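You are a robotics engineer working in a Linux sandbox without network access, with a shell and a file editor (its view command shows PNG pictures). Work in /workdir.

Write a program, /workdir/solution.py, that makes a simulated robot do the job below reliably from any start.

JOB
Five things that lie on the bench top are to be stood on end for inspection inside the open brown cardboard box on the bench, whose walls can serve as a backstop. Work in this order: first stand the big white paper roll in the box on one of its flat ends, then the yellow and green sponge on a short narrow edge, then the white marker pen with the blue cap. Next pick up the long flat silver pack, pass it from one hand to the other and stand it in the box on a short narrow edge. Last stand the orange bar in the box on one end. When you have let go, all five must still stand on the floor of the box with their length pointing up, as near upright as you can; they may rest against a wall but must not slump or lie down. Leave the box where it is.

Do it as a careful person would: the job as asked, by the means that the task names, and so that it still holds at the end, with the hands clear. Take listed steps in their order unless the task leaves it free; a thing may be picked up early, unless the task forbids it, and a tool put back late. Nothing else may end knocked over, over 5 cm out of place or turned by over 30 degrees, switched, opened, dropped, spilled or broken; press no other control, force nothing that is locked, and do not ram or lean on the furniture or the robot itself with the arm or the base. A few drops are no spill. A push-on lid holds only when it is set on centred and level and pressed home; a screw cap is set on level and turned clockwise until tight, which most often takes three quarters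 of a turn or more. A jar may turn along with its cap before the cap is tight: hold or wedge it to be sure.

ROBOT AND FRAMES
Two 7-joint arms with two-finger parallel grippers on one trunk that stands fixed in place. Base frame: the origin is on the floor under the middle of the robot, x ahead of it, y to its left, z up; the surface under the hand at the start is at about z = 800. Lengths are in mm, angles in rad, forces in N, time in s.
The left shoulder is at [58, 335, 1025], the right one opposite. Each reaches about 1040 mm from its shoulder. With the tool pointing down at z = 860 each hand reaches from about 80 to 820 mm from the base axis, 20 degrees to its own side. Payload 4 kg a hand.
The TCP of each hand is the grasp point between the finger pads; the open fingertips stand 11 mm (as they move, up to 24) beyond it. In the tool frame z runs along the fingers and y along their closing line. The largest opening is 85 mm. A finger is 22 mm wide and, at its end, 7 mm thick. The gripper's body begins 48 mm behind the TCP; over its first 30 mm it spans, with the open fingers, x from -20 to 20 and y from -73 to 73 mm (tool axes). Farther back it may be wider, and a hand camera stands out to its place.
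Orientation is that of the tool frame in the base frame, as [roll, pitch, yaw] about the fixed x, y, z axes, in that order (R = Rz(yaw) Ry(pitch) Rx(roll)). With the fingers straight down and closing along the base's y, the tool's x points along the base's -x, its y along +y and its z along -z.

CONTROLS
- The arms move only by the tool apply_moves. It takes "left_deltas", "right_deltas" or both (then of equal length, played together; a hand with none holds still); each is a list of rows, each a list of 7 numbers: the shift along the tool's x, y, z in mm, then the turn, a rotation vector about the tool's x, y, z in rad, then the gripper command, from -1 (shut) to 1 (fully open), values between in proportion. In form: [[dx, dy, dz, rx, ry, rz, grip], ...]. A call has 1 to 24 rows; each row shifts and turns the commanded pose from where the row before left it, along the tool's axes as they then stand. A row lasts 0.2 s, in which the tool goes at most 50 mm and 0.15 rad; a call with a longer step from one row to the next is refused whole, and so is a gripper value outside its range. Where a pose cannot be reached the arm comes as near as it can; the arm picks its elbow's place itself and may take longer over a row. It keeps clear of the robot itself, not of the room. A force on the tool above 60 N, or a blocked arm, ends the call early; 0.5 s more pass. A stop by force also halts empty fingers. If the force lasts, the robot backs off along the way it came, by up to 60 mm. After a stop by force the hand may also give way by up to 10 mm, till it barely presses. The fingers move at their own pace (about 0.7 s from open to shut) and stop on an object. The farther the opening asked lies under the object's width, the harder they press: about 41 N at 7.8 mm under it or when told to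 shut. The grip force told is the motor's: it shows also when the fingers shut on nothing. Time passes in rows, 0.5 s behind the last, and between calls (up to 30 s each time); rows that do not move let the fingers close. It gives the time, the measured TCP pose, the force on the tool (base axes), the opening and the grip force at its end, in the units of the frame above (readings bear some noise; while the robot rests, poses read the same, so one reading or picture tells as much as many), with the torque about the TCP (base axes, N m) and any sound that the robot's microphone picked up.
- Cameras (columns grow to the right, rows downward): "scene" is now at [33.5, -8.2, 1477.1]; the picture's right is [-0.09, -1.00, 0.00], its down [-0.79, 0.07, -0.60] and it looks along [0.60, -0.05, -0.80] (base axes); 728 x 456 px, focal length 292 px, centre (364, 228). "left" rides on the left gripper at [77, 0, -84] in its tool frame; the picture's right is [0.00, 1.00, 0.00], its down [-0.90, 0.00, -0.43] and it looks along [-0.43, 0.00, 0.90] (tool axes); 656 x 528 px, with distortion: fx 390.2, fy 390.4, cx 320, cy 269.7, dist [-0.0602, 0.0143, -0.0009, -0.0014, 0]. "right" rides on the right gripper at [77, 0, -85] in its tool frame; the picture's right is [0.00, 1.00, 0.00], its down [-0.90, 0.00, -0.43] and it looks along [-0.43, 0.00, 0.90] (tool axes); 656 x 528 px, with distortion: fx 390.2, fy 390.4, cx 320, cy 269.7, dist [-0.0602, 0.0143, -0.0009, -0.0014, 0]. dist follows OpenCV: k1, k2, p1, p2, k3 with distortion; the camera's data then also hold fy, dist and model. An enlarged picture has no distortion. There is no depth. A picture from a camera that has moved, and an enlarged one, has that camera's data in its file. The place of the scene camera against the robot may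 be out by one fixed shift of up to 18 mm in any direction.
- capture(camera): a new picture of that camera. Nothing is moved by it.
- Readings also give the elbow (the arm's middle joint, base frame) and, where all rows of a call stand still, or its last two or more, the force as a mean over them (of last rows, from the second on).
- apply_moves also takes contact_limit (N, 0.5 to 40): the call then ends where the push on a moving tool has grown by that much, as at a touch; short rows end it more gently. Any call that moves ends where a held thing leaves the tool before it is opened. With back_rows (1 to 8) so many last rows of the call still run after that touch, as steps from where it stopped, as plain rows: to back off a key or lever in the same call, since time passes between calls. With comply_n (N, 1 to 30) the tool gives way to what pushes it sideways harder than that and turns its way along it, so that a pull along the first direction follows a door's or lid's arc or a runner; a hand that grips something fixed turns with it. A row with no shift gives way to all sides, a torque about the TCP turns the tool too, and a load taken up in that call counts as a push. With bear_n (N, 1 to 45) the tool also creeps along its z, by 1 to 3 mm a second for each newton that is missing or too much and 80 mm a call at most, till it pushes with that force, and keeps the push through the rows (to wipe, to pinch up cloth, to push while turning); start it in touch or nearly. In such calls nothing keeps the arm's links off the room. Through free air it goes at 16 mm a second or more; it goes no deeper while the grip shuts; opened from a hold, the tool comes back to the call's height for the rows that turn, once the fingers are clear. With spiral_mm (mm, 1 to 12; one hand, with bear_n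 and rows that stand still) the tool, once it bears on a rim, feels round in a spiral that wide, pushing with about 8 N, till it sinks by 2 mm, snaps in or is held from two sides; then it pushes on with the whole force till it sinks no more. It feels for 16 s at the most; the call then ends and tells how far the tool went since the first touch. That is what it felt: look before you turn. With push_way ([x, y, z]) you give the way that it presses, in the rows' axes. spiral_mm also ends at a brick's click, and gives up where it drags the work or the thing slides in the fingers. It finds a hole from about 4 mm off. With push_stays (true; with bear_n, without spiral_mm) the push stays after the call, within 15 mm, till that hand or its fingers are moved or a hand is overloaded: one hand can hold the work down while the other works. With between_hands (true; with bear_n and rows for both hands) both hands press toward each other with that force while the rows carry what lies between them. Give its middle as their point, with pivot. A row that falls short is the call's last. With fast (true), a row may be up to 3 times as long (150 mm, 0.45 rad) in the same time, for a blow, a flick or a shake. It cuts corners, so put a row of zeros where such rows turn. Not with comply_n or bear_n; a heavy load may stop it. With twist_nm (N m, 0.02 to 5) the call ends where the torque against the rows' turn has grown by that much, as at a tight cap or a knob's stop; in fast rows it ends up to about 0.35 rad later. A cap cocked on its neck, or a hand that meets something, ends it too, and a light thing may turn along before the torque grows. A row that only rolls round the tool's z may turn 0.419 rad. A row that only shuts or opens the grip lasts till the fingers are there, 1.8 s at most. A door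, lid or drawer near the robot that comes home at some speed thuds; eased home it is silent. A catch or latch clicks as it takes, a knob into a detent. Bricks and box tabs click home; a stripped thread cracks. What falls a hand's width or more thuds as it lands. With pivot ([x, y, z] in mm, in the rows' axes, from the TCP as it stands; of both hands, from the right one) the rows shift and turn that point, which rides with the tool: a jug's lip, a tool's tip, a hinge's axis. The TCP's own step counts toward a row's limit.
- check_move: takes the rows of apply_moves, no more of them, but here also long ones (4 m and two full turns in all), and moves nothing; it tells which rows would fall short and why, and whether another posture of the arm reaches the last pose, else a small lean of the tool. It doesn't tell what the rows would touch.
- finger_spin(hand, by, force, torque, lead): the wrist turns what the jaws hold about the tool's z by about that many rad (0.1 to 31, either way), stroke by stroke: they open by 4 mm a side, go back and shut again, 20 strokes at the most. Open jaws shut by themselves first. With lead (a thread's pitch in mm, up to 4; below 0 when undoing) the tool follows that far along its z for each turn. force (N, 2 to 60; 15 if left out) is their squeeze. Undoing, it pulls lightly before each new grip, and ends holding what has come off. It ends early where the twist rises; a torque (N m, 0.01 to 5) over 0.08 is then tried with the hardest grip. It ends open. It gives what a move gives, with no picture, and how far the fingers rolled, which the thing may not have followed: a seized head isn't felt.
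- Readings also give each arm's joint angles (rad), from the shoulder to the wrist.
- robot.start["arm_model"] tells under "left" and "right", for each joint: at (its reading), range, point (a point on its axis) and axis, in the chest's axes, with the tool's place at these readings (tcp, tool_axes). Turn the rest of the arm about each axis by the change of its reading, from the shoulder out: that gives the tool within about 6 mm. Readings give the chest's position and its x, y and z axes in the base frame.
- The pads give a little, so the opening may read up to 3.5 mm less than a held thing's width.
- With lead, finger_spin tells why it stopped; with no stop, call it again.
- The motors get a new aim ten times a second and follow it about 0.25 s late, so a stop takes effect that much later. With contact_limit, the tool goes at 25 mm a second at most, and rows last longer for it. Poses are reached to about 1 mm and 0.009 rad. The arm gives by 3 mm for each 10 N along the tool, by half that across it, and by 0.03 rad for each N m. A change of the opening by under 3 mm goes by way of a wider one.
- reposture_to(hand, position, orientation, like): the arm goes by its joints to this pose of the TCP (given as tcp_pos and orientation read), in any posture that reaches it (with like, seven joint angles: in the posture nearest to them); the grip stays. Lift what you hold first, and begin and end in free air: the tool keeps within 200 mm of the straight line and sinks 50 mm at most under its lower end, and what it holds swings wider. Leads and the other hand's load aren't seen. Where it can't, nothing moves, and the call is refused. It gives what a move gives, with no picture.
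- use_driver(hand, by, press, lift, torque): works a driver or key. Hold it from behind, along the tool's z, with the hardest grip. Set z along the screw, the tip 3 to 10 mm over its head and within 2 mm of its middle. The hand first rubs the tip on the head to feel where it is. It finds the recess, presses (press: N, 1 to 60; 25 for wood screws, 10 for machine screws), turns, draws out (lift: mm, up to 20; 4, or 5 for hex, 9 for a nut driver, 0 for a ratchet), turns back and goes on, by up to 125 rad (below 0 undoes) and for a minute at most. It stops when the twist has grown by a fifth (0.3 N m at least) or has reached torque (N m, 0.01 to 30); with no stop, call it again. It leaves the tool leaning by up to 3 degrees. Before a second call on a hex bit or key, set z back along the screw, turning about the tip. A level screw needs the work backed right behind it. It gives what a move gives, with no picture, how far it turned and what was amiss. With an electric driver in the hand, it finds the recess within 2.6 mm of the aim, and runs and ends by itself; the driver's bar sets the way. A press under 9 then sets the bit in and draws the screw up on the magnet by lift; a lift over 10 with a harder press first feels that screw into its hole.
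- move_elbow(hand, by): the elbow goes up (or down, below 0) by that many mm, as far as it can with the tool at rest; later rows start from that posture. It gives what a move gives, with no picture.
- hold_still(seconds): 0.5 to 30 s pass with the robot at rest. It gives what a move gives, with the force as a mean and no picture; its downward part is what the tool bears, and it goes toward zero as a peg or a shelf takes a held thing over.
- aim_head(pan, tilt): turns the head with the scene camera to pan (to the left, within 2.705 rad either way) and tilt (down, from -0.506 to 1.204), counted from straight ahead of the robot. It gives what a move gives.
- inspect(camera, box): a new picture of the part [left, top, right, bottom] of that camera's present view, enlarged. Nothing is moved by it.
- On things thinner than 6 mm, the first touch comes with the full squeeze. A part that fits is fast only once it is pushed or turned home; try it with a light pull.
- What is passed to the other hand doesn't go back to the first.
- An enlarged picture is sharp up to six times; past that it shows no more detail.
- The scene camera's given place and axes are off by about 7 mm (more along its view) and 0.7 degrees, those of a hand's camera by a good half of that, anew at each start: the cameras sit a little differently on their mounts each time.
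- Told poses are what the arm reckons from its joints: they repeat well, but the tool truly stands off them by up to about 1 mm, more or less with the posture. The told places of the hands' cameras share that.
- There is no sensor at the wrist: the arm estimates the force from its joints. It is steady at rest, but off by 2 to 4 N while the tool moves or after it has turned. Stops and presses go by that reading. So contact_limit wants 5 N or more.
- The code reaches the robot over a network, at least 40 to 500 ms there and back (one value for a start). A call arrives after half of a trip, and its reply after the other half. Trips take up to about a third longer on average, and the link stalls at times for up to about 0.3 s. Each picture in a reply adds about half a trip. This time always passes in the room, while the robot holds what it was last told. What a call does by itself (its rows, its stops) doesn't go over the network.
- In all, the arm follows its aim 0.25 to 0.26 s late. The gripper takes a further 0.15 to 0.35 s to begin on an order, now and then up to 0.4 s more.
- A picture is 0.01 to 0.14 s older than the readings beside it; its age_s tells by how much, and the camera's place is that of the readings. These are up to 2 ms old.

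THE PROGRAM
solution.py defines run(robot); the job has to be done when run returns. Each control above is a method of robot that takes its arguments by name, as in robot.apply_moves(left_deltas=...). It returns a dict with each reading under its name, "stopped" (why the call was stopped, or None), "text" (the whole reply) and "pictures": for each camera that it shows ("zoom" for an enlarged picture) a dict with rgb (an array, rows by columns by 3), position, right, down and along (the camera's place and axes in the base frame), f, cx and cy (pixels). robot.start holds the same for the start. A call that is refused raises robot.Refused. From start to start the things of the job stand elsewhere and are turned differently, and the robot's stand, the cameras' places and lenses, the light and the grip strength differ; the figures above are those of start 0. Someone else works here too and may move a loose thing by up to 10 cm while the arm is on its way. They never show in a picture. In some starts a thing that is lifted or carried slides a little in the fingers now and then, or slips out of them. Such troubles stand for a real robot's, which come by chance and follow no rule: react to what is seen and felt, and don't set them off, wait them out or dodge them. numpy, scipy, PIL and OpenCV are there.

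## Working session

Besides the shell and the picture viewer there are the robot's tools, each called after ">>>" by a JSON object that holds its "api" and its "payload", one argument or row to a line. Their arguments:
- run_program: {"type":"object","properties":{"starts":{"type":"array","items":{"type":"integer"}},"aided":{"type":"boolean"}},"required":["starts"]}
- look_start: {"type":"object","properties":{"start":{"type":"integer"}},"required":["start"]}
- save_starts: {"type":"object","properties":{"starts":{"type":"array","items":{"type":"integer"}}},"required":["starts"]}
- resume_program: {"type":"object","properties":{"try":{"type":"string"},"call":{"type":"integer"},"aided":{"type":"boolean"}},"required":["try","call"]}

Start 0 reads:
time_s: 0.0
left_tcp_pos: [482.2, 250.3, 1068.9]
left_orientation: [-3.141, 0.0, 3.14]
left_force: [0.0, 0.0, 0.0]
left_ft_torque: [0.0, 0.0, 0.0]
left_width: 85.0
left_grasp_force: 0.0
left_joint angles: [-0.367, 0.396, -0.827, 1.422, 0.29, 1.449, 2.686]
left_elbow: [204.9, 393.9, 1414.9]
right_tcp_pos: [436.2, -145.1, 1072.9]
right_orientation: [3.141, 0.0, 3.141]
right_force: [0.0, 0.0, 0.0]
right_ft_torque: [0.0, 0.0, 0.0]
right_width: 85.0
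right_grasp_force: 0.1
right_joint angles: [-0.037, 0.337, -0.696, 1.447, 0.215, 1.436, 2.48]
right_elbow: [195.0, -342.0, 1423.0]
chest position: [-0.1, -0.1, 1024.8]
chest axes: [[1.0, -0.0002, 0.0], [0.0002, 1.0, 0.0], [0.0, 0.0, 1.0]]
head pan, tilt: [-0.091, 0.925]
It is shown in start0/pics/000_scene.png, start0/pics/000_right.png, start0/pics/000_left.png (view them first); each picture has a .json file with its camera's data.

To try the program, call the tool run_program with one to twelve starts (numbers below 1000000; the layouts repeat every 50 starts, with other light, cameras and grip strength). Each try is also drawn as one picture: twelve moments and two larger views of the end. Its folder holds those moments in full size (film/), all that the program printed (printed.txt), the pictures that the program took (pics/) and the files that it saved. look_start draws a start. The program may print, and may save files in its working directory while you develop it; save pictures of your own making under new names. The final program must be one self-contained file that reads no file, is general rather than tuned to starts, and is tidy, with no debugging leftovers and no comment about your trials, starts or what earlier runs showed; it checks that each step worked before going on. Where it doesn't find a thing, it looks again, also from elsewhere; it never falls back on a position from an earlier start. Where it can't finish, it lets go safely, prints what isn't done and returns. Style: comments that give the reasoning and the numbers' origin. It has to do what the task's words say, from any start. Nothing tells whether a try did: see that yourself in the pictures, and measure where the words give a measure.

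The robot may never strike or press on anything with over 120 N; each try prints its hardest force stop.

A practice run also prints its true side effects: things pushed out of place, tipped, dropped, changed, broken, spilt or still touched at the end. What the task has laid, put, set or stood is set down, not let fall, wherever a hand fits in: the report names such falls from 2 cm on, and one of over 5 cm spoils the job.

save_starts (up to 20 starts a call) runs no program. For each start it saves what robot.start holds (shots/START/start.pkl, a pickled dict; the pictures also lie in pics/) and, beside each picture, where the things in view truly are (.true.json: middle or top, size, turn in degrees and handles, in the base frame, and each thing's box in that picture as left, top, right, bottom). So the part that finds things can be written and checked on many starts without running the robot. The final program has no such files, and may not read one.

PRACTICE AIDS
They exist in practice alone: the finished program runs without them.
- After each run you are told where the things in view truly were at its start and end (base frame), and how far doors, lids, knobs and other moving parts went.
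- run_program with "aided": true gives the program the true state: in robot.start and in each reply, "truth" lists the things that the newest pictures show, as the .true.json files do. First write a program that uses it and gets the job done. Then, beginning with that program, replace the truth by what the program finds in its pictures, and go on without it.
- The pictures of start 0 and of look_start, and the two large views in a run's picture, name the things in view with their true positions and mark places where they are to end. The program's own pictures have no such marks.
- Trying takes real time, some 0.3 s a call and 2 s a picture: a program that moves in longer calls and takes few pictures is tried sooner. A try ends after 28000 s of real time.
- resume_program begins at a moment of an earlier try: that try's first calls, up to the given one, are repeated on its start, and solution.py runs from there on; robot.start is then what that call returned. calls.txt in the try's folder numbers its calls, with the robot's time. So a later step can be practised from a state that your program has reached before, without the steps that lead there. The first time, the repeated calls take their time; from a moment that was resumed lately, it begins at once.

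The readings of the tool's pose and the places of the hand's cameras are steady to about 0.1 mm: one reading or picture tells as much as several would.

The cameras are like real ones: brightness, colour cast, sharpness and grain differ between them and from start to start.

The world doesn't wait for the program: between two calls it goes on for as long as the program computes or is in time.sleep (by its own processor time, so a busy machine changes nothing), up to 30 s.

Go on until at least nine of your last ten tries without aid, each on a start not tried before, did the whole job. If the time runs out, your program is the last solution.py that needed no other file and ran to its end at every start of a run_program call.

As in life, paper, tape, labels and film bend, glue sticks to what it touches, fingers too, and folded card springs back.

```bash
cd /workdir; ls -laR . | head -50; cat start0/pics/*.json; nproc; free -g; python3 -c "import cv2, scipy, numpy; print(cv2.__version__, scipy.__version__, numpy.__version__)"; pip list 2>/dev/null
```

```text
.:
total 16
drwxr-xr-x  4 agent agent 4096 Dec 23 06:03 .
drwxr-xr-x 22 root  root  4096 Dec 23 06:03 ..
drwxr-xr-x  2 agent agent 4096 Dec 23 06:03 pics
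drwxr-xr-x  3 agent agent 4096 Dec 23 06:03 start0

./pics:
total 8
drwxr-xr-x 2 agent agent 4096 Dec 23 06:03 .
drwxr-xr-x 4 agent agent 4096 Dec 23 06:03 ..

./start0:
total 12
drwxr-xr-x 3 agent agent 4096 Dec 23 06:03 .
drwxr-xr-x 4 agent agent 4096 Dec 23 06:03 ..
drwxr-xr-x 2 agent agent 4096 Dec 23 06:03 pics

./start0/pics:
total 1828
drwxr-xr-x 2 agent agent   4096 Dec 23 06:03 .
drwxr-xr-x 3 agent agent   4096 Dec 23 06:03 ..
-rw-r--r-- 1 agent agent    275 Jan  1  1970 000_left.json
-rw-r--r-- 1 agent agent 617011 Jan  1  1970 000_left.png
-rw-r--r-- 1 agent agent    276 Jan  1  1970 000_right.json
-rw-r--r-- 1 agent agent 722705 Jan  1  1970 000_right.png
-rw-r--r-- 1 agent agent    195 Jan  1  1970 000_scene.json
-rw-r--r-- 1 agent agent 506151 Jan  1  1970 000_scene.png
{"position": [405.5, 250.9, 1153.4], "right": [0.0005, 1.0, -0.0007], "down": [0.9026, -0.0001, 0.4305], "along": [0.4305, -0.0009, -0.9026], "f": 390.2, "cx": 320.0, "cy": 269.7, "fy": 390.4, "dist": [-0.0602, 0.0143, -0.0009, -0.0014, 0], "model": "radial", "age_s": 0.022}{"position": [359.0, -145.9, 1157.6], "right": [-0.0002, 1.0, -0.0008], "down": [0.9029, 0.0006, 0.4297], "along": [0.4297, -0.0007, -0.9029], "f": 390.2, "cx": 320.0, "cy": 269.7, "fy": 390.4, "dist": [-0.0602, 0.0143, -0.0009, -0.0014, 0], "model": "radial", "age_s": 0.013}{"position": [33.5, -8.2, 1477.1], "right": [-0.0911, -0.9958, 0.0], "down": [-0.7949, 0.0727, -0.6024], "along": [0.5998, -0.0549, -0.7982], "f": 291.5, "cx": 364.0, "cy": 228.0, "age_s": 0.026}2
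               total        used        free      shared  buff/cache   available
Mem:               3           0           3           0           0           3
Swap:              0           0           0
4.12.0 1.16.1 2.3.5
```

View /workdir/start0/pics/000_scene.png

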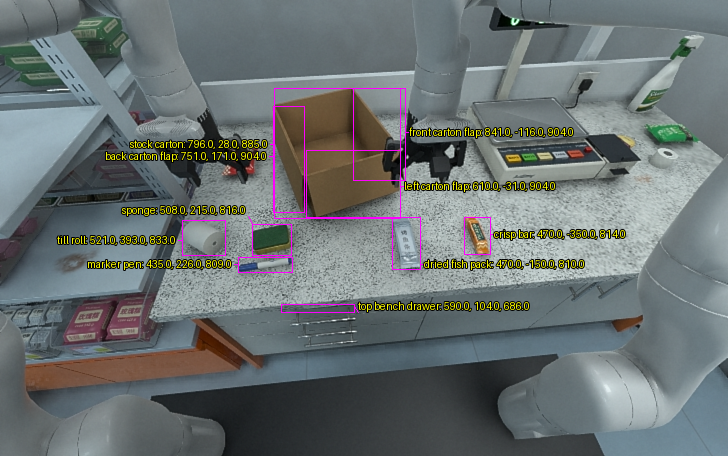

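View /workdir/start0/pics/000_right.png

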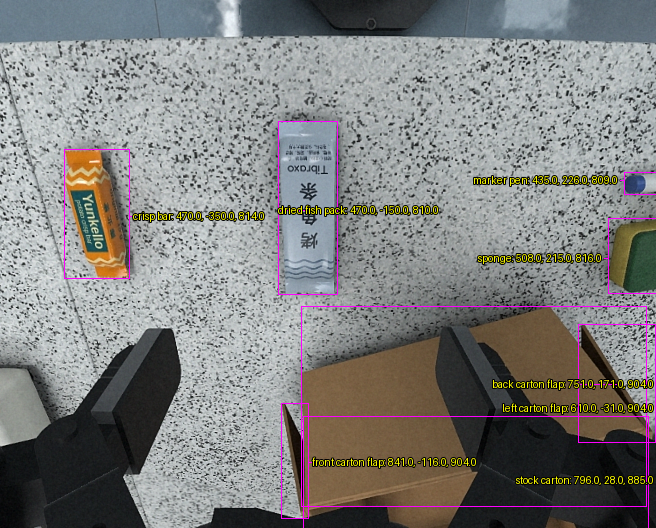

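View /workdir/start0/pics/000_left.png

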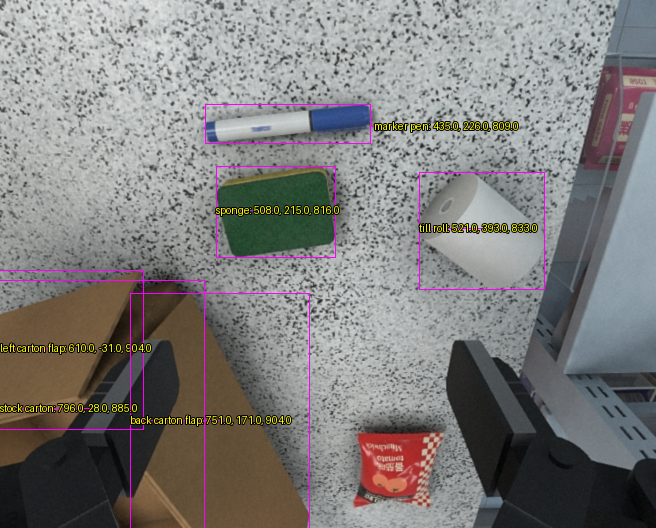

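>>> {"api": "save_starts", "payload": {
  "starts": [0,1,2,3,4,5,6,7,8,9,10,11,12,13,14,15,16,17,18,19]
}}

```text
shots/0: start.pkl, pics/000_scene.true.json, pics/000_right.true.json, pics/000_left.true.json
shots/1: start.pkl, pics/000_scene.true.json, pics/000_right.true.json, pics/000_left.true.json
shots/2: start.pkl, pics/000_scene.true.json, pics/000_right.true.json, pics/000_left.true.json
shots/3: start.pkl, pics/000_scene.true.json, pics/000_right.true.json, pics/000_left.true.json
shots/4: start.pkl, pics/000_scene.true.json, pics/000_right.true.json, pics/000_left.true.json
shots/5: start.pkl, pics/000_scene.true.json, pics/000_right.true.json, pics/000_left.true.json
shots/6: start.pkl, pics/000_scene.true.json, pics/000_right.true.json, pics/000_left.true.json
shots/7: start.pkl, pics/000_scene.true.json, pics/000_right.true.json, pics/000_left.true.json
shots/8: start.pkl, pics/000_scene.true.json, pics/000_right.true.json, pics/000_left.true.json
shots/9: start.pkl, pics/000_scene.true.json, pics/000_right.true.json, pics/000_left.true.json
shots/10: start.pkl, pics/000_scene.true.json, pics/000_right.true.json, pics/000_left.true.json
shots/11: start.pkl, pics/000_scene.true.json, pics/000_right.true.json, pics/000_left.true.json
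shots/12: start.pkl, pics/000_scene.true.json, pics/000_right.true.json, pics/000_left.true.json
shots/13: start.pkl, pics/000_scene.true.json, pics/000_right.true.json, pics/000_left.true.json
shots/14: start.pkl, pics/000_scene.true.json, pics/000_right.true.json, pics/000_left.true.json
shots/15: start.pkl, pics/000_scene.true.json, pics/000_right.true.json, pics/000_left.true.json
shots/16: start.pkl, pics/000_scene.true.json, pics/000_right.true.json, pics/000_left.true.json
shots/17: start.pkl, pics/000_scene.true.json, pics/000_right.true.json, pics/000_left.true.json
shots/18: start.pkl, pics/000_scene.true.json, pics/000_right.true.json, pics/000_left.true.json
shots/19: start.pkl, pics/000_scene.true.json, pics/000_right.true.json, pics/000_left.true.json
```

>>> {"api": "look_start", "payload": {
  "start": 1
}}

```text
time_s: 0.0
left_tcp_pos: [473.9, 265.9, 1071.9]
left_orientation: [-3.142, 0.0, 3.141]
left_force: [0.0, 0.0, 0.0]
left_ft_torque: [0.0, 0.0, 0.0]
left_width: 85.2
left_grasp_force: 0.0
left_joint angles: [-0.138, 0.288, -0.396, 1.459, 0.112, 1.417, 2.883]
left_elbow: [175.2, 352.0, 1429.1]
right_tcp_pos: [444.9, -115.9, 1063.3]
right_orientation: [-3.141, 0.0, -3.141]
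right_force: [0.0, 0.0, 0.0]
right_ft_torque: [0.0, 0.0, 0.0]
right_width: 85.2
right_grasp_force: 0.0
right_joint angles: [0.094, 0.379, -0.611, 1.405, 0.215, 1.424, 2.438]
right_elbow: [212.0, -321.9, 1417.1]
chest position: [-0.1, -0.1, 1024.9]
chest axes: [[1.0, -0.0002, 0.0], [0.0002, 1.0, 0.0], [0.0, 0.0, 1.0]]
head pan, tilt: [0.337, 0.866]
pictures: runs/002_start1/pics/000_scene.png, runs/002_start1/pics/000_right.png, runs/002_start1/pics/000_left.png
```

```bash
cd /workdir; for f in shots/0/pics/*.true.json; do echo $f; cat $f; echo; done; python3 -c "
import pickle
d=pickle.load(open('shots/0/start.pkl','rb'))
for k,v in d.items():
    if k=='pictures':
        for c in v: print(c, {a:(b if a!='rgb' else b.shape) for a,b in v[c].items()})
    else: print(k, v)
"
```

```text
shots/0/pics/000_left.true.json
{"time_s": 0.0, "things": [{"name": "till roll", "centre": [521.0, 393.0, 833.0], "size": [80.0, 66.0, 66.0], "yaw": -126.0, "tilt": 0, "foot_top_z": [800.0, 866.0], "box": [419, 172, 544, 289]}, {"name": "sponge", "centre": [508.0, 215.0, 816.0], "corners": [[544.0, 175.0, 803.0], [531.0, 264.0, 829.0], [472.0, 255.0, 803.0], [485.0, 166.0, 803.0]], "top_z": 832.0, "box": [216, 166, 335, 257]}, {"name": "marker pen", "centre": [435.0, 226.0, 809.0], "size": [135.0, 20.0, 18.0], "yaw": 96.0, "tilt": 0, "foot_top_z": [800.0, 818.0], "box": [205, 104, 370, 143]}, {"name": "dried fish pack", "centre": [470.0, -150.0, 810.0], "size": [49.0, 20.0, 166.0], "yaw": -90.0, "tilt": 90, "foot_top_z": [800.0, 820.0]}, {"name": "crisp bar", "centre": [470.0, -350.0, 814.0], "size": [30.0, 28.0, 125.0], "yaw": -90.0, "tilt": 90, "foot_top_z": [800.0, 828.0]}, {"name": "left carton flap", "centre": [610.0, -31.0, 904.0], "moves": "turns", "axis": [-0.3, 0.95, 0.0], "pivot":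 [624.0, -26.0, 967.0], "now": 12.0, "shut_open": [0.0, 270.0], "box": [-26, 270, 143, 429]}, {"name": "back carton flap", "centre": [751.0, 171.0, 904.0], "moves": "turns", "axis": [0.95, 0.3, 0.0], "pivot": [755.0, 157.0, 967.0], "now": 11.9, "shut_open": [0.0, 270.0], "box": [130, 293, 309, 550]}, {"name": "top bench drawer", "centre": [590.0, 104.0, 686.0], "handles": [[352.0, 104.0, 700.0]], "moves": "slides", "axis": [-1.0, 0.0, 0.0], "now": 0.0, "shut_open": [0.0, 455.0]}, {"name": "stock carton", "centre": [796.0, 28.0, 885.0], "size": [360.0, 270.0, 170.0], "yaw": 17.0, "tilt": 0, "foot_top_z": [800.0, 970.0], "box": [-26, 280, 204, 549]}, {"name": "front carton flap", "centre": [841.0, -116.0, 904.0], "moves": "turns", "axis": [-0.95, -0.3, 0.0], "pivot": [837.0, -101.0, 967.0], "now": 11.9, "shut_open": [0.0, 270.0]}]}
shots/0/pics/000_right.true.json
{"time_s": 0.0, "things": [{"name": "till roll", "centre": [521.0, 393.0, 833.0], "size": [80.0, 66.0, 66.0], "yaw": -126.0, "tilt": 0, "foot_top_z": [800.0, 866.0]}, {"name": "sponge", "centre": [508.0, 215.0, 816.0], "corners": [[544.0, 175.0, 803.0], [531.0, 264.0, 829.0], [472.0, 255.0, 803.0], [485.0, 166.0, 803.0]], "top_z": 832.0, "box": [608, 218, 663, 293]}, {"name": "marker pen", "centre": [435.0, 226.0, 809.0], "size": [135.0, 20.0, 18.0], "yaw": 96.0, "tilt": 0, "foot_top_z": [800.0, 818.0], "box": [624, 172, 663, 194]}, {"name": "dried fish pack", "centre": [470.0, -150.0, 810.0], "size": [49.0, 20.0, 166.0], "yaw": -90.0, "tilt": 90, "foot_top_z": [800.0, 820.0], "box": [278, 121, 337, 294]}, {"name": "crisp bar", "centre": [470.0, -350.0, 814.0], "size": [30.0, 28.0, 125.0], "yaw": -90.0, "tilt": 90, "foot_top_z": [800.0, 828.0], "box": [64, 149, 129, 278]}, {"name": "left carton flap", "centre": [610.0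, -31.0, 904.0], "moves": "turns", "axis": [-0.3, 0.95, 0.0], "pivot": [624.0, -26.0, 967.0], "now": 12.0, "shut_open": [0.0, 270.0], "box": [301, 306, 646, 506]}, {"name": "back carton flap", "centre": [751.0, 171.0, 904.0], "moves": "turns", "axis": [0.95, 0.3, 0.0], "pivot": [755.0, 157.0, 967.0], "now": 11.9, "shut_open": [0.0, 270.0], "box": [578, 324, 655, 442]}, {"name": "top bench drawer", "centre": [590.0, 104.0, 686.0], "handles": [[352.0, 104.0, 700.0]], "moves": "slides", "axis": [-1.0, 0.0, 0.0], "now": 0.0, "shut_open": [0.0, 455.0]}, {"name": "stock carton", "centre": [796.0, 28.0, 885.0], "size": [360.0, 270.0, 170.0], "yaw": 17.0, "tilt": 0, "foot_top_z": [800.0, 970.0], "box": [303, 416, 648, 550]}, {"name": "front carton flap", "centre": [841.0, -116.0, 904.0], "moves": "turns", "axis": [-0.95, -0.3, 0.0], "pivot": [837.0, -101.0, 967.0], "now": 11.9, "shut_open": [0.0, 270.0], "box": [281, 403, 308, 518]}]}
shots/0/pics/000_scene.true.json
{"time_s": 0.0, "things": [{"name": "till roll", "centre": [521.0, 393.0, 833.0], "size": [80.0, 66.0, 66.0], "yaw": -126.0, "tilt": 0, "foot_top_z": [800.0, 866.0], "box": [182, 220, 225, 255]}, {"name": "sponge", "centre": [508.0, 215.0, 816.0], "corners": [[544.0, 175.0, 803.0], [531.0, 264.0, 829.0], [472.0, 255.0, 803.0], [485.0, 166.0, 803.0]], "top_z": 832.0, "box": [252, 224, 291, 255]}, {"name": "marker pen", "centre": [435.0, 226.0, 809.0], "size": [135.0, 20.0, 18.0], "yaw": 96.0, "tilt": 0, "foot_top_z": [800.0, 818.0], "box": [238, 257, 292, 272]}, {"name": "dried fish pack", "centre": [470.0, -150.0, 810.0], "size": [49.0, 20.0, 166.0], "yaw": -90.0, "tilt": 90, "foot_top_z": [800.0, 820.0], "box": [392, 217, 420, 269]}, {"name": "crisp bar", "centre": [470.0, -350.0, 814.0], "size": [30.0, 28.0, 125.0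], "yaw": -90.0, "tilt": 90, "foot_top_z": [800.0, 828.0], "box": [464, 217, 490, 254]}, {"name": "left carton flap", "centre": [610.0, -31.0, 904.0], "moves": "turns", "axis": [-0.3, 0.95, 0.0], "pivot": [624.0, -26.0, 967.0], "now": 12.0, "shut_open": [0.0, 270.0], "box": [306, 150, 400, 217]}, {"name": "back carton flap", "centre": [751.0, 171.0, 904.0], "moves": "turns", "axis": [0.95, 0.3, 0.0], "pivot": [755.0, 157.0, 967.0], "now": 11.9, "shut_open": [0.0, 270.0], "box": [273, 106, 304, 212]}, {"name": "top bench drawer", "centre": [590.0, 104.0, 686.0], "handles": [[352.0, 104.0, 700.0]], "moves": "slides", "axis": [-1.0, 0.0, 0.0], "now": 0.0, "shut_open": [0.0, 455.0], "box": [281, 304, 354, 312]}, {"name": "stock carton", "centre": [796.0, 28.0, 885.0], "size": [360.0, 270.0, 170.0], "yaw": 17.0, "tilt": 0, "foot_top_z": [800.0, 970.0], "box": [274, 88, 400, 218]}, {"name": "front carton flap", "centre": [841.0, -116.0, 904.0], "moves": "turns", "axis": [-0.95, -0.3, 0.0], "pivot": [837.0, -101.0, 967.0], "now": 11.9, "shut_open": [0.0, 270.0], "box": [353, 88, 405, 180]}]}
stopped None
text time_s: 0.0
left_tcp_pos: [482.2, 250.3, 1068.9]
left_orientation: [-3.141, 0.0, 3.14]
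left_force: [0.0, 0.0, 0.0]
left_ft_torque: [0.0, 0.0, 0.0]
left_width: 85.0
left_grasp_force: 0.0
left_joint angles: [-0.367, 0.396, -0.827, 1.422, 0.29, 1.449, 2.686]
left_elbow: [204.9, 393.9, 1414.9]
right_tcp_pos: [436.2, -145.1, 1072.9]
right_orientation: [3.141, 0.0, 3.141]
right_force: [0.0, 0.0, 0.0]
right_ft_torque: [0.0, 0.0, 0.0]
right_width: 85.0
right_grasp_force: 0.1
right_joint angles: [-0.037, 0.337, -0.696, 1.447, 0.215, 1.436, 2.48]
right_elbow: [195.0, -342.0, 1423.0]
chest position: [-0.1, -0.1, 1024.8]
chest axes: [[1.0, -0.0002, 0.0], [0.0002, 1.0, 0.0], [0.0, 0.0, 1.0]]
head pan, tilt: [-0.091, 0.925]
time_s 0.0
left_tcp_pos [482.2, 250.3, 1068.9]
left_orientation [-3.141, 0.0, 3.14]
left_force [0.0, 0.0, 0.0]
left_ft_torque [0.0, 0.0, 0.0]
left_width 85.0
left_grasp_force 0.0
left_joint angles [-0.367, 0.396, -0.827, 1.422, 0.29, 1.449, 2.686]
left_elbow [204.9, 393.9, 1414.9]
right_tcp_pos [436.2, -145.1, 1072.9]
right_orientation [3.141, 0.0, 3.141]
right_force [0.0, 0.0, 0.0]
right_ft_torque [0.0, 0.0, 0.0]
right_width 85.0
right_grasp_force 0.1
right_joint angles [-0.037, 0.337, -0.696, 1.447, 0.215, 1.436, 2.48]
right_elbow [195.0, -342.0, 1423.0]
chest position [-0.1, -0.1, 1024.8]
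chest axes [[1.0, -0.0002, 0.0], [0.0002, 1.0, 0.0], [0.0, 0.0, 1.0]]
head pan, tilt [-0.091, 0.925]
scene {'position': array([  33.5,   -8.2, 1477.1]), 'right': array([-0.0911, -0.9958,  0.    ]), 'down': array([-0.7949,  0.0727, -0.6024]), 'along': array([ 0.5998, -0.0549, -0.7982]), 'f': 291.5, 'cx': 364.0, 'cy': 228.0, 'age_s': 0.026, 'rgb': (456, 728, 3)}
right {'position': array([ 359. , -145.9, 1157.6]), 'right': array([-2.e-04,  1.e+00, -8.e-04]), 'down': array([9.029e-01, 6.000e-04, 4.297e-01]), 'along': array([ 4.297e-01, -7.000e-04, -9.029e-01]), 'f': 390.2, 'cx': 320.0, 'cy': 269.7, 'fy': 390.4, 'dist': array([-0.0602,  0.0143, -0.0009, -0.0014,  0.    ]), 'model': 'radial', 'age_s': 0.013, 'rgb': (528, 656, 3)}
left {'position': array([ 405.5,  250.9, 1153.4]), 'right': array([ 5.e-04,  1.e+00, -7.e-04]), 'down': array([ 9.026e-01, -1.000e-04,  4.305e-01]), 'along': array([ 4.305e-01, -9.000e-04, -9.026e-01]), 'f': 390.2, 'cx': 320.0, 'cy': 269.7, 'fy': 390.4, 'dist': array([-0.0602,  0.0143, -0.0009, -0.0014,  0.    ]), 'model': 'radial', 'age_s': 0.022, 'rgb': (528, 656, 3)}
arm_model {'left': {'at': [-0.36739, 0.39584, -0.82711, 1.42297, 0.29042, 1.44827, 2.68624], 'range': [[-3.05433, 3.05433], [-2.19911, 2.19911], [-3.05433, 3.05433], [0.03491, 2.53073], [-3.05433, 3.05433], [-2.04204, 2.04204], [-3.05433, 3.05433]], 'point': [[60.0, 330.0, -128.4], [58.1, 335.0, 0.0], [131.5, 370.1, 194.1], [204.7, 393.7, 390.0], [388.0, 297.0, 366.3], [482.3, 250.5, 353.4], [482.2, 250.4, 185.9]], 'axis': [[0.0, 0.0, -1.0], [-0.3591, 0.9333, 0.0], [0.3599, 0.1385, 0.9227], [0.3906, 0.8757, -0.2838], [0.891, -0.4371, -0.1224], [0.4405, 0.8978, 0.0003], [0.0, 0.0004, -1.0]], 'slides': [False, False, False, False, False, False, False], 'tcp': [482.2, 250.4, 43.9], 'tool_axes':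 [[-1.0, 0.0007, 0.0], [0.0007, 1.0, 0.0004], [0.0, 0.0004, -1.0]]}, 'right': {'at': [-0.0363, 0.33615, -0.69656, 1.44653, 0.2145, 1.43693, 2.48029], 'range': [[-3.05433, 3.05433], [-2.19911, 2.19911], [-3.05433, 3.05433], [0.03491, 2.53073], [-3.05433, 3.05433], [-2.04204, 2.04204], [-3.05433, 3.05433]], 'point': [[60.0, -330.0, -128.4], [59.8, -335.4, 0.0], [128.9, -344.3, 198.6], [194.6, -341.7, 398.6], [353.9, -209.9, 372.0], [436.6, -145.3, 357.8], [436.4, -145.1, 190.3]], 'axis': [[0.0, 0.0, 1.0], [0.0362, 0.9993, 0.0], [-0.3296, 0.012, -0.944], [-0.5774, 0.7885, 0.2116], [-0.782, -0.6086, 0.134], [-0.6141, 0.7892, 0.0007], [0.0008, -0.0002, 1.0]], 'slides': [False, False, False, False, False, False, False], 'tcp': [436.3, -145.1, 48.3], 'tool_axes': [[-1.0, 0.0, 0.0008], [0.0, 1.0, 0.0002], [-0.0008, 0.0002, -1.0]]}}
```

View /workdir/runs/002_start1/pics/000_scene.png

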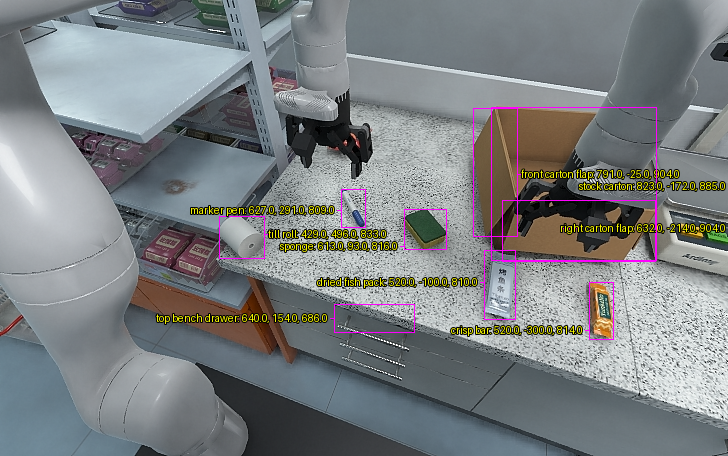

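>>> {"api": "save_starts", "payload": {
  "starts": [20,21,22,23,24,25,26,27,28,29,30,31,32,33,34,35,36,37,38,39]
}}

```text
shots/20: start.pkl, pics/000_scene.true.json, pics/000_right.true.json, pics/000_left.true.json
shots/21: start.pkl, pics/000_scene.true.json, pics/000_right.true.json, pics/000_left.true.json
shots/22: start.pkl, pics/000_scene.true.json, pics/000_right.true.json, pics/000_left.true.json
shots/23: start.pkl, pics/000_scene.true.json, pics/000_right.true.json, pics/000_left.true.json
shots/24: start.pkl, pics/000_scene.true.json, pics/000_right.true.json, pics/000_left.true.json
shots/25: start.pkl, pics/000_scene.true.json, pics/000_right.true.json, pics/000_left.true.json
shots/26: start.pkl, pics/000_scene.true.json, pics/000_right.true.json, pics/000_left.true.json
shots/27: start.pkl, pics/000_scene.true.json, pics/000_right.true.json, pics/000_left.true.json
shots/28: start.pkl, pics/000_scene.true.json, pics/000_right.true.json, pics/000_left.true.json
shots/29: start.pkl, pics/000_scene.true.json, pics/000_right.true.json, pics/000_left.true.json
shots/30: start.pkl, pics/000_scene.true.json, pics/000_right.true.json, pics/000_left.true.json
shots/31: start.pkl, pics/000_scene.true.json, pics/000_right.true.json, pics/000_left.true.json
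shots/32: start.pkl, pics/000_scene.true.json, pics/000_right.true.json, pics/000_left.true.json
shots/33: start.pkl, pics/000_scene.true.json, pics/000_right.true.json, pics/000_left.true.json
shots/34: start.pkl, pics/000_scene.true.json, pics/000_right.true.json, pics/000_left.true.json
shots/35: start.pkl, pics/000_scene.true.json, pics/000_right.true.json, pics/000_left.true.json
shots/36: start.pkl, pics/000_scene.true.json, pics/000_right.true.json, pics/000_left.true.json
shots/37: start.pkl, pics/000_scene.true.json, pics/000_right.true.json, pics/000_left.true.json
shots/38: start.pkl, pics/000_scene.true.json, pics/000_right.true.json, pics/000_left.true.json
shots/39: start.pkl, pics/000_scene.true.json, pics/000_right.true.json, pics/000_left.true.json
```

```bash
cd /workdir; cat > tab.py <<'E'
import json,glob,pickle,os,numpy as np
for s in sorted(int(x) for x in os.listdir('shots')):
    T={}
    for f in glob.glob(f'shots/{s}/pics/*.true.json'):
        for t in json.load(open(f))['things']: T[t['name']]=t
    d=pickle.load(open(f'shots/{s}/start.pkl','rb'))
    o=f'{s:2d} '
    for n in ['stock carton','till roll','sponge','marker pen','dried fish pack','crisp bar']:
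        t=T.get(n)
        if not t: o+=f'{n[:4]} -- | '; continue
        yaw=t.get('yaw')
        if yaw is None:
            c=np.array(t['corners']); e=[c[1]-c[0],c[2]-c[1]]; e=max(e,key=lambda v:np.hypot(*v[:2])); yaw=np.degrees(np.arctan2(e[1],e[0]))
        o+=f"{t['centre'][0]:.0f},{t['centre'][1]:.0f},{t['centre'][2]:.0f} y{yaw:.0f} | "
    print(o, [k[:5] for k in T if 'flap' in k], T['top bench drawer']['centre'][:2] if 'top bench drawer' in T else None)
    ex=[k for k in T if k not in ['stock carton','till roll','sponge','marker pen','dried fish pack','crisp bar','top bench drawer'] and 'flap' not in k]
    if ex: print('    ',ex)
E
python3 tab.py
```

```text
 0 796,28,885 y17 | 521,393,833 y-126 | 508,215,816 y98 | 435,226,809 y96 | 470,-150,810 y-90 | 470,-350,814 y-90 |  ['left ', 'back ', 'front'] [590.0, 104.0]
 1 823,-172,885 y-168 | 429,496,833 y66 | 613,93,816 y-135 | 627,291,809 y-138 | 520,-100,810 y-90 | 520,-300,814 y-90 |  ['right', 'front'] [640.0, 154.0]
 2 stoc -- | 580,259,833 y168 | 410,382,816 y-167 | 537,15,809 y-148 | 470,-150,810 y-90 | 470,-350,814 y-90 |  ['left ', 'front'] [590.0, 104.0]
 3 stoc -- | 586,372,833 y21 | 420,-36,816 y102 | 598,111,809 y33 | 520,-200,810 y-90 | 520,-400,814 y-90 |  ['back ', 'right'] None
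 4 782,-143,885 y76 | 499,377,833 y-9 | 367,283,816 y177 | 518,215,809 y-118 | 470,-150,810 y-90 | 470,-350,814 y-90 |  ['back ', 'left ', 'right'] [590.0, 104.0]
 5 795,-106,885 y75 | 415,363,833 y97 | 305,48,816 y110 | 476,-78,809 y22 | 420,-200,810 y-90 | 420,-400,814 y-90 |  ['left ', 'back ', 'right'] None
     ['bars key', 'bags key', 'crackers key', 'tare key']
 6 stoc -- | 524,330,833 y24 | 427,194,816 y-115 | 513,65,809 y82 | 470,-150,810 y-90 | 470,-350,814 y-90 |  ['left ', 'back '] [590.0, 104.0]
     ['tomato snack bag']
 7 857,-96,885 y-99 | 408,450,833 y38 | 504,74,816 y-152 | 479,195,809 y-26 | 420,-100,810 y-90 | 420,-300,814 y-90 |  ['front', 'right'] None
     ['bars key', 'bags key', 'crackers key']
 8 stoc -- | 494,424,833 y122 | 440,289,816 y119 | 488,72,809 y107 | 470,-150,810 y-90 | 470,-350,814 y-90 |  ['back ', 'left '] None
 9 stoc -- | 601,395,833 y-110 | 414,126,816 y132 | 639,87,809 y124 | 520,-150,810 y-90 | 520,-350,814 y-90 |  ['front'] None
10 stoc -- | 525,351,833 y-42 | 548,219,816 y-141 | 497,34,809 y-29 | 520,-150,810 y-90 | 520,-350,814 y-90 |  ['left '] None
11 stoc -- | 463,349,833 y-79 | 494,219,816 y97 | 429,51,809 y-85 | 520,-150,810 y-90 | 520,-350,814 y-90 |  ['back '] None
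12 stoc -- | 455,292,833 y170 | 611,252,816 y106 | 578,71,809 y172 | 520,-100,810 y-90 | 520,-300,814 y-90 |  ['left ', 'back '] None
13 stoc -- | 515,282,833 y-142 | 638,170,816 y168 | 498,-91,809 y-127 | 520,-200,810 y-90 | 520,-400,814 y-90 |  ['left '] [640.0, 54.0]
14 stoc -- | 408,497,833 y-79 | 444,290,816 y140 | 523,101,809 y158 | 470,-100,810 y-90 | 470,-300,814 y-90 |  ['front', 'right'] [590.0, 154.0]
15 stoc -- | 524,454,833 y-145 | 356,476,816 y-102 | 346,201,809 y81 | 420,-100,810 y-90 | 420,-300,814 y-90 |  ['back '] None
16 stoc -- | 633,312,833 y13 | 483,360,816 y138 | 391,58,809 y89 | 520,-150,810 y-90 | 520,-350,814 y-90 |  ['back '] None
17 801,-184,885 y-121 | 537,394,833 y55 | 447,290,816 y-176 | 369,-26,809 y-120 | 470,-200,810 y-90 | 470,-400,814 y-90 |  ['right', 'front'] None
     ['bars key', 'bags key']Traceback (most recent call last):
  File "/workdir/tab.py", line 14, in <module>
    o+=f"{t['centre'][0]:.0f},{t['centre'][1]:.0f},{t['centre'][2]:.0f} y{yaw:.0f} | "
          ~^^^^^^^^^^
KeyError: 'centre'
```

>>> {"api": "save_starts", "payload": {
  "starts": [40,41,42,43,44,45,46,47,48,49,50,51,52,53,54,55,56,57,58,59]
}}

```text
shots/40: start.pkl, pics/000_scene.true.json, pics/000_right.true.json, pics/000_left.true.json
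shots/41: start.pkl, pics/000_scene.true.json, pics/000_right.true.json, pics/000_left.true.json
shots/42: start.pkl, pics/000_scene.true.json, pics/000_right.true.json, pics/000_left.true.json
shots/43: start.pkl, pics/000_scene.true.json, pics/000_right.true.json, pics/000_left.true.json
shots/44: start.pkl, pics/000_scene.true.json, pics/000_right.true.json, pics/000_left.true.json
shots/45: start.pkl, pics/000_scene.true.json, pics/000_right.true.json, pics/000_left.true.json
shots/46: start.pkl, pics/000_scene.true.json, pics/000_right.true.json, pics/000_left.true.json
shots/47: start.pkl, pics/000_scene.true.json, pics/000_right.true.json, pics/000_left.true.json
shots/48: start.pkl, pics/000_scene.true.json, pics/000_right.true.json, pics/000_left.true.json
shots/49: start.pkl, pics/000_scene.true.json, pics/000_right.true.json, pics/000_left.true.json
shots/50: start.pkl, pics/000_scene.true.json, pics/000_right.true.json, pics/000_left.true.json
shots/51: start.pkl, pics/000_scene.true.json, pics/000_right.true.json, pics/000_left.true.json
shots/52: start.pkl, pics/000_scene.true.json, pics/000_right.true.json, pics/000_left.true.json
shots/53: start.pkl, pics/000_scene.true.json, pics/000_right.true.json, pics/000_left.true.json
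shots/54: start.pkl, pics/000_scene.true.json, pics/000_right.true.json, pics/000_left.true.json
shots/55: start.pkl, pics/000_scene.true.json, pics/000_right.true.json, pics/000_left.true.json
shots/56: start.pkl, pics/000_scene.true.json, pics/000_right.true.json, pics/000_left.true.json
shots/57: start.pkl, pics/000_scene.true.json, pics/000_right.true.json, pics/000_left.true.json
shots/58: start.pkl, pics/000_scene.true.json, pics/000_right.true.json, pics/000_left.true.json
shots/59: start.pkl, pics/000_scene.true.json, pics/000_right.true.json, pics/000_left.true.json
```

```bash
cd /workdir; python3 - <<'E'
import json,glob
for s in [2,18]:
  for t in json.load(open(f'shots/{s}/pics/000_scene.true.json'))['things']: print(s,t)
E
```

```text
2 {'name': 'till roll', 'centre': [580.0, 259.0, 833.0], 'size': [80.0, 66.0, 66.0], 'yaw': 168.0, 'tilt': 0, 'foot_top_z': [800.0, 866.0], 'box': [245, 160, 279, 198]}
2 {'name': 'sponge', 'centre': [410.0, 382.0, 816.0], 'corners': [[461.0, 363.0, 803.0], [447.0, 421.0, 803.0], [360.0, 401.0, 817.0], [373.0, 342.0, 803.0]], 'top_z': 832.0, 'box': [189, 216, 222, 257]}
2 {'name': 'marker pen', 'centre': [537.0, 15.0, 809.0], 'size': [135.0, 20.0, 18.0], 'yaw': -148.0, 'tilt': 0, 'foot_top_z': [800.0, 818.0], 'box': [335, 177, 366, 212]}
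2 {'name': 'dried fish pack', 'centre': [470.0, -150.0, 810.0], 'size': [49.0, 20.0, 166.0], 'yaw': -90.0, 'tilt': 90, 'foot_top_z': [800.0, 820.0], 'box': [399, 187, 425, 240]}
2 {'name': 'crisp bar', 'centre': [470.0, -350.0, 814.0], 'size': [30.0, 28.0, 125.0], 'yaw': -90.0, 'tilt': 90, 'foot_top_z': [800.0, 828.0], 'box': [474, 190, 497, 229]}
2 {'name': 'left carton flap', 'centre': [788.0, 202.0, 904.0], 'moves': 'turns', 'axis': [0.95, 0.32, 0.0], 'pivot': [793.0, 187.0, 967.0], 'now': 12.0, 'shut_open': [0.0, 270.0], 'box': [274, 64, 296, 157]}
2 {'name': 'front carton flap', 'centre': [709.0, -31.0, 904.0], 'moves': 'turns', 'axis': [-0.32, 0.95, 0.0], 'pivot': [723.0, -26.0, 967.0], 'now': 11.9, 'shut_open': [0.0, 270.0], 'box': [298, 89, 420, 162]}
2 {'name': 'top bench drawer', 'centre': [590.0, 104.0, 686.0], 'handles': [[352.0, 104.0, 700.0]], 'moves': 'slides', 'axis': [-1.0, 0.0, 0.0], 'now': 0.0, 'shut_open': [0.0, 455.0], 'box': [284, 272, 356, 275]}
18 {'name': 'till roll', 'centre': [380.0, 235.0, 833.0], 'size': [80.0, 66.0, 66.0], 'yaw': 55.0, 'tilt': 0, 'foot_top_z': [800.0, 866.0], 'box': [263, 230, 309, 275]}
18 {'name': 'stock carton', 'top': [851.0, -50.0, 804.0], 'size': [340.0, 250.0], 'yaw': -35.0}
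18 {'name': 'sponge', 'centre': [555.0, -4.0, 816.0], 'corners': [[609.0, 0.0, 803.0], [530.0, 44.0, 803.0], [501.0, -8.0, 803.0], [579.0, -52.0, 817.0]], 'top_z': 832.0, 'box': [376, 188, 416, 228]}
18 {'name': 'marker pen', 'centre': [455.0, 119.0, 809.0], 'size': [135.0, 20.0, 18.0], 'yaw': -10.0, 'tilt': 0, 'foot_top_z': [800.0, 818.0], 'box': [329, 213, 355, 261]}
18 {'name': 'dried fish pack', 'centre': [470.0, -200.0, 810.0], 'size': [49.0, 20.0, 166.0], 'yaw': -90.0, 'tilt': 90, 'foot_top_z': [800.0, 820.0], 'box': [463, 215, 489, 278]}
18 {'name': 'crisp bar', 'centre': [470.0, -400.0, 814.0], 'size': [30.0, 28.0, 125.0], 'yaw': -90.0, 'tilt': 90, 'foot_top_z': [800.0, 828.0], 'box': [550, 230, 576, 278]}
18 {'name': 'left carton flap', 'centre': [691.0, 62.0, 904.0], 'moves': 'turns', 'axis': [0.57, 0.82, 0.0], 'pivot': [703.0, 53.0, 967.0], 'now': 12.0, 'shut_open': [0.0, 270.0], 'box': [339, 98, 425, 189]}
18 {'name': 'front carton flap', 'centre': [765.0, -173.0, 904.0], 'moves': 'turns', 'axis': [-0.82, 0.57, 0.0], 'pivot': [774.0, -161.0, 967.0], 'now': 11.9, 'shut_open': [0.0, 270.0], 'box': [428, 80, 504, 188]}
18 {'name': 'top bench drawer', 'centre': [590.0, 54.0, 686.0], 'handles': [[352.0, 54.0, 700.0]], 'moves': 'slides', 'axis': [-1.0, 0.0, 0.0], 'now': 0.0, 'shut_open': [0.0, 455.0], 'box': [326, 294, 403, 304]}
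18 {'name': 'bars key', 'centre': [692.0, -569.0, 880.0], 'moves': 'slides', 'axis': [0.0, 0.0, -1.0], 'now': -0.0, 'shut_open': [0.0, 3.0], 'box': [616, 165, 637, 176]}
18 {'name': 'tomato snack bag', 'centre': [850.0, 300.0, 821.0], 'size': [101.0, 43.0, 137.0], 'yaw': -90.0, 'tilt': 90, 'foot_top_z': [800.0, 843.0], 'box': [285, 111, 326, 140]}
```

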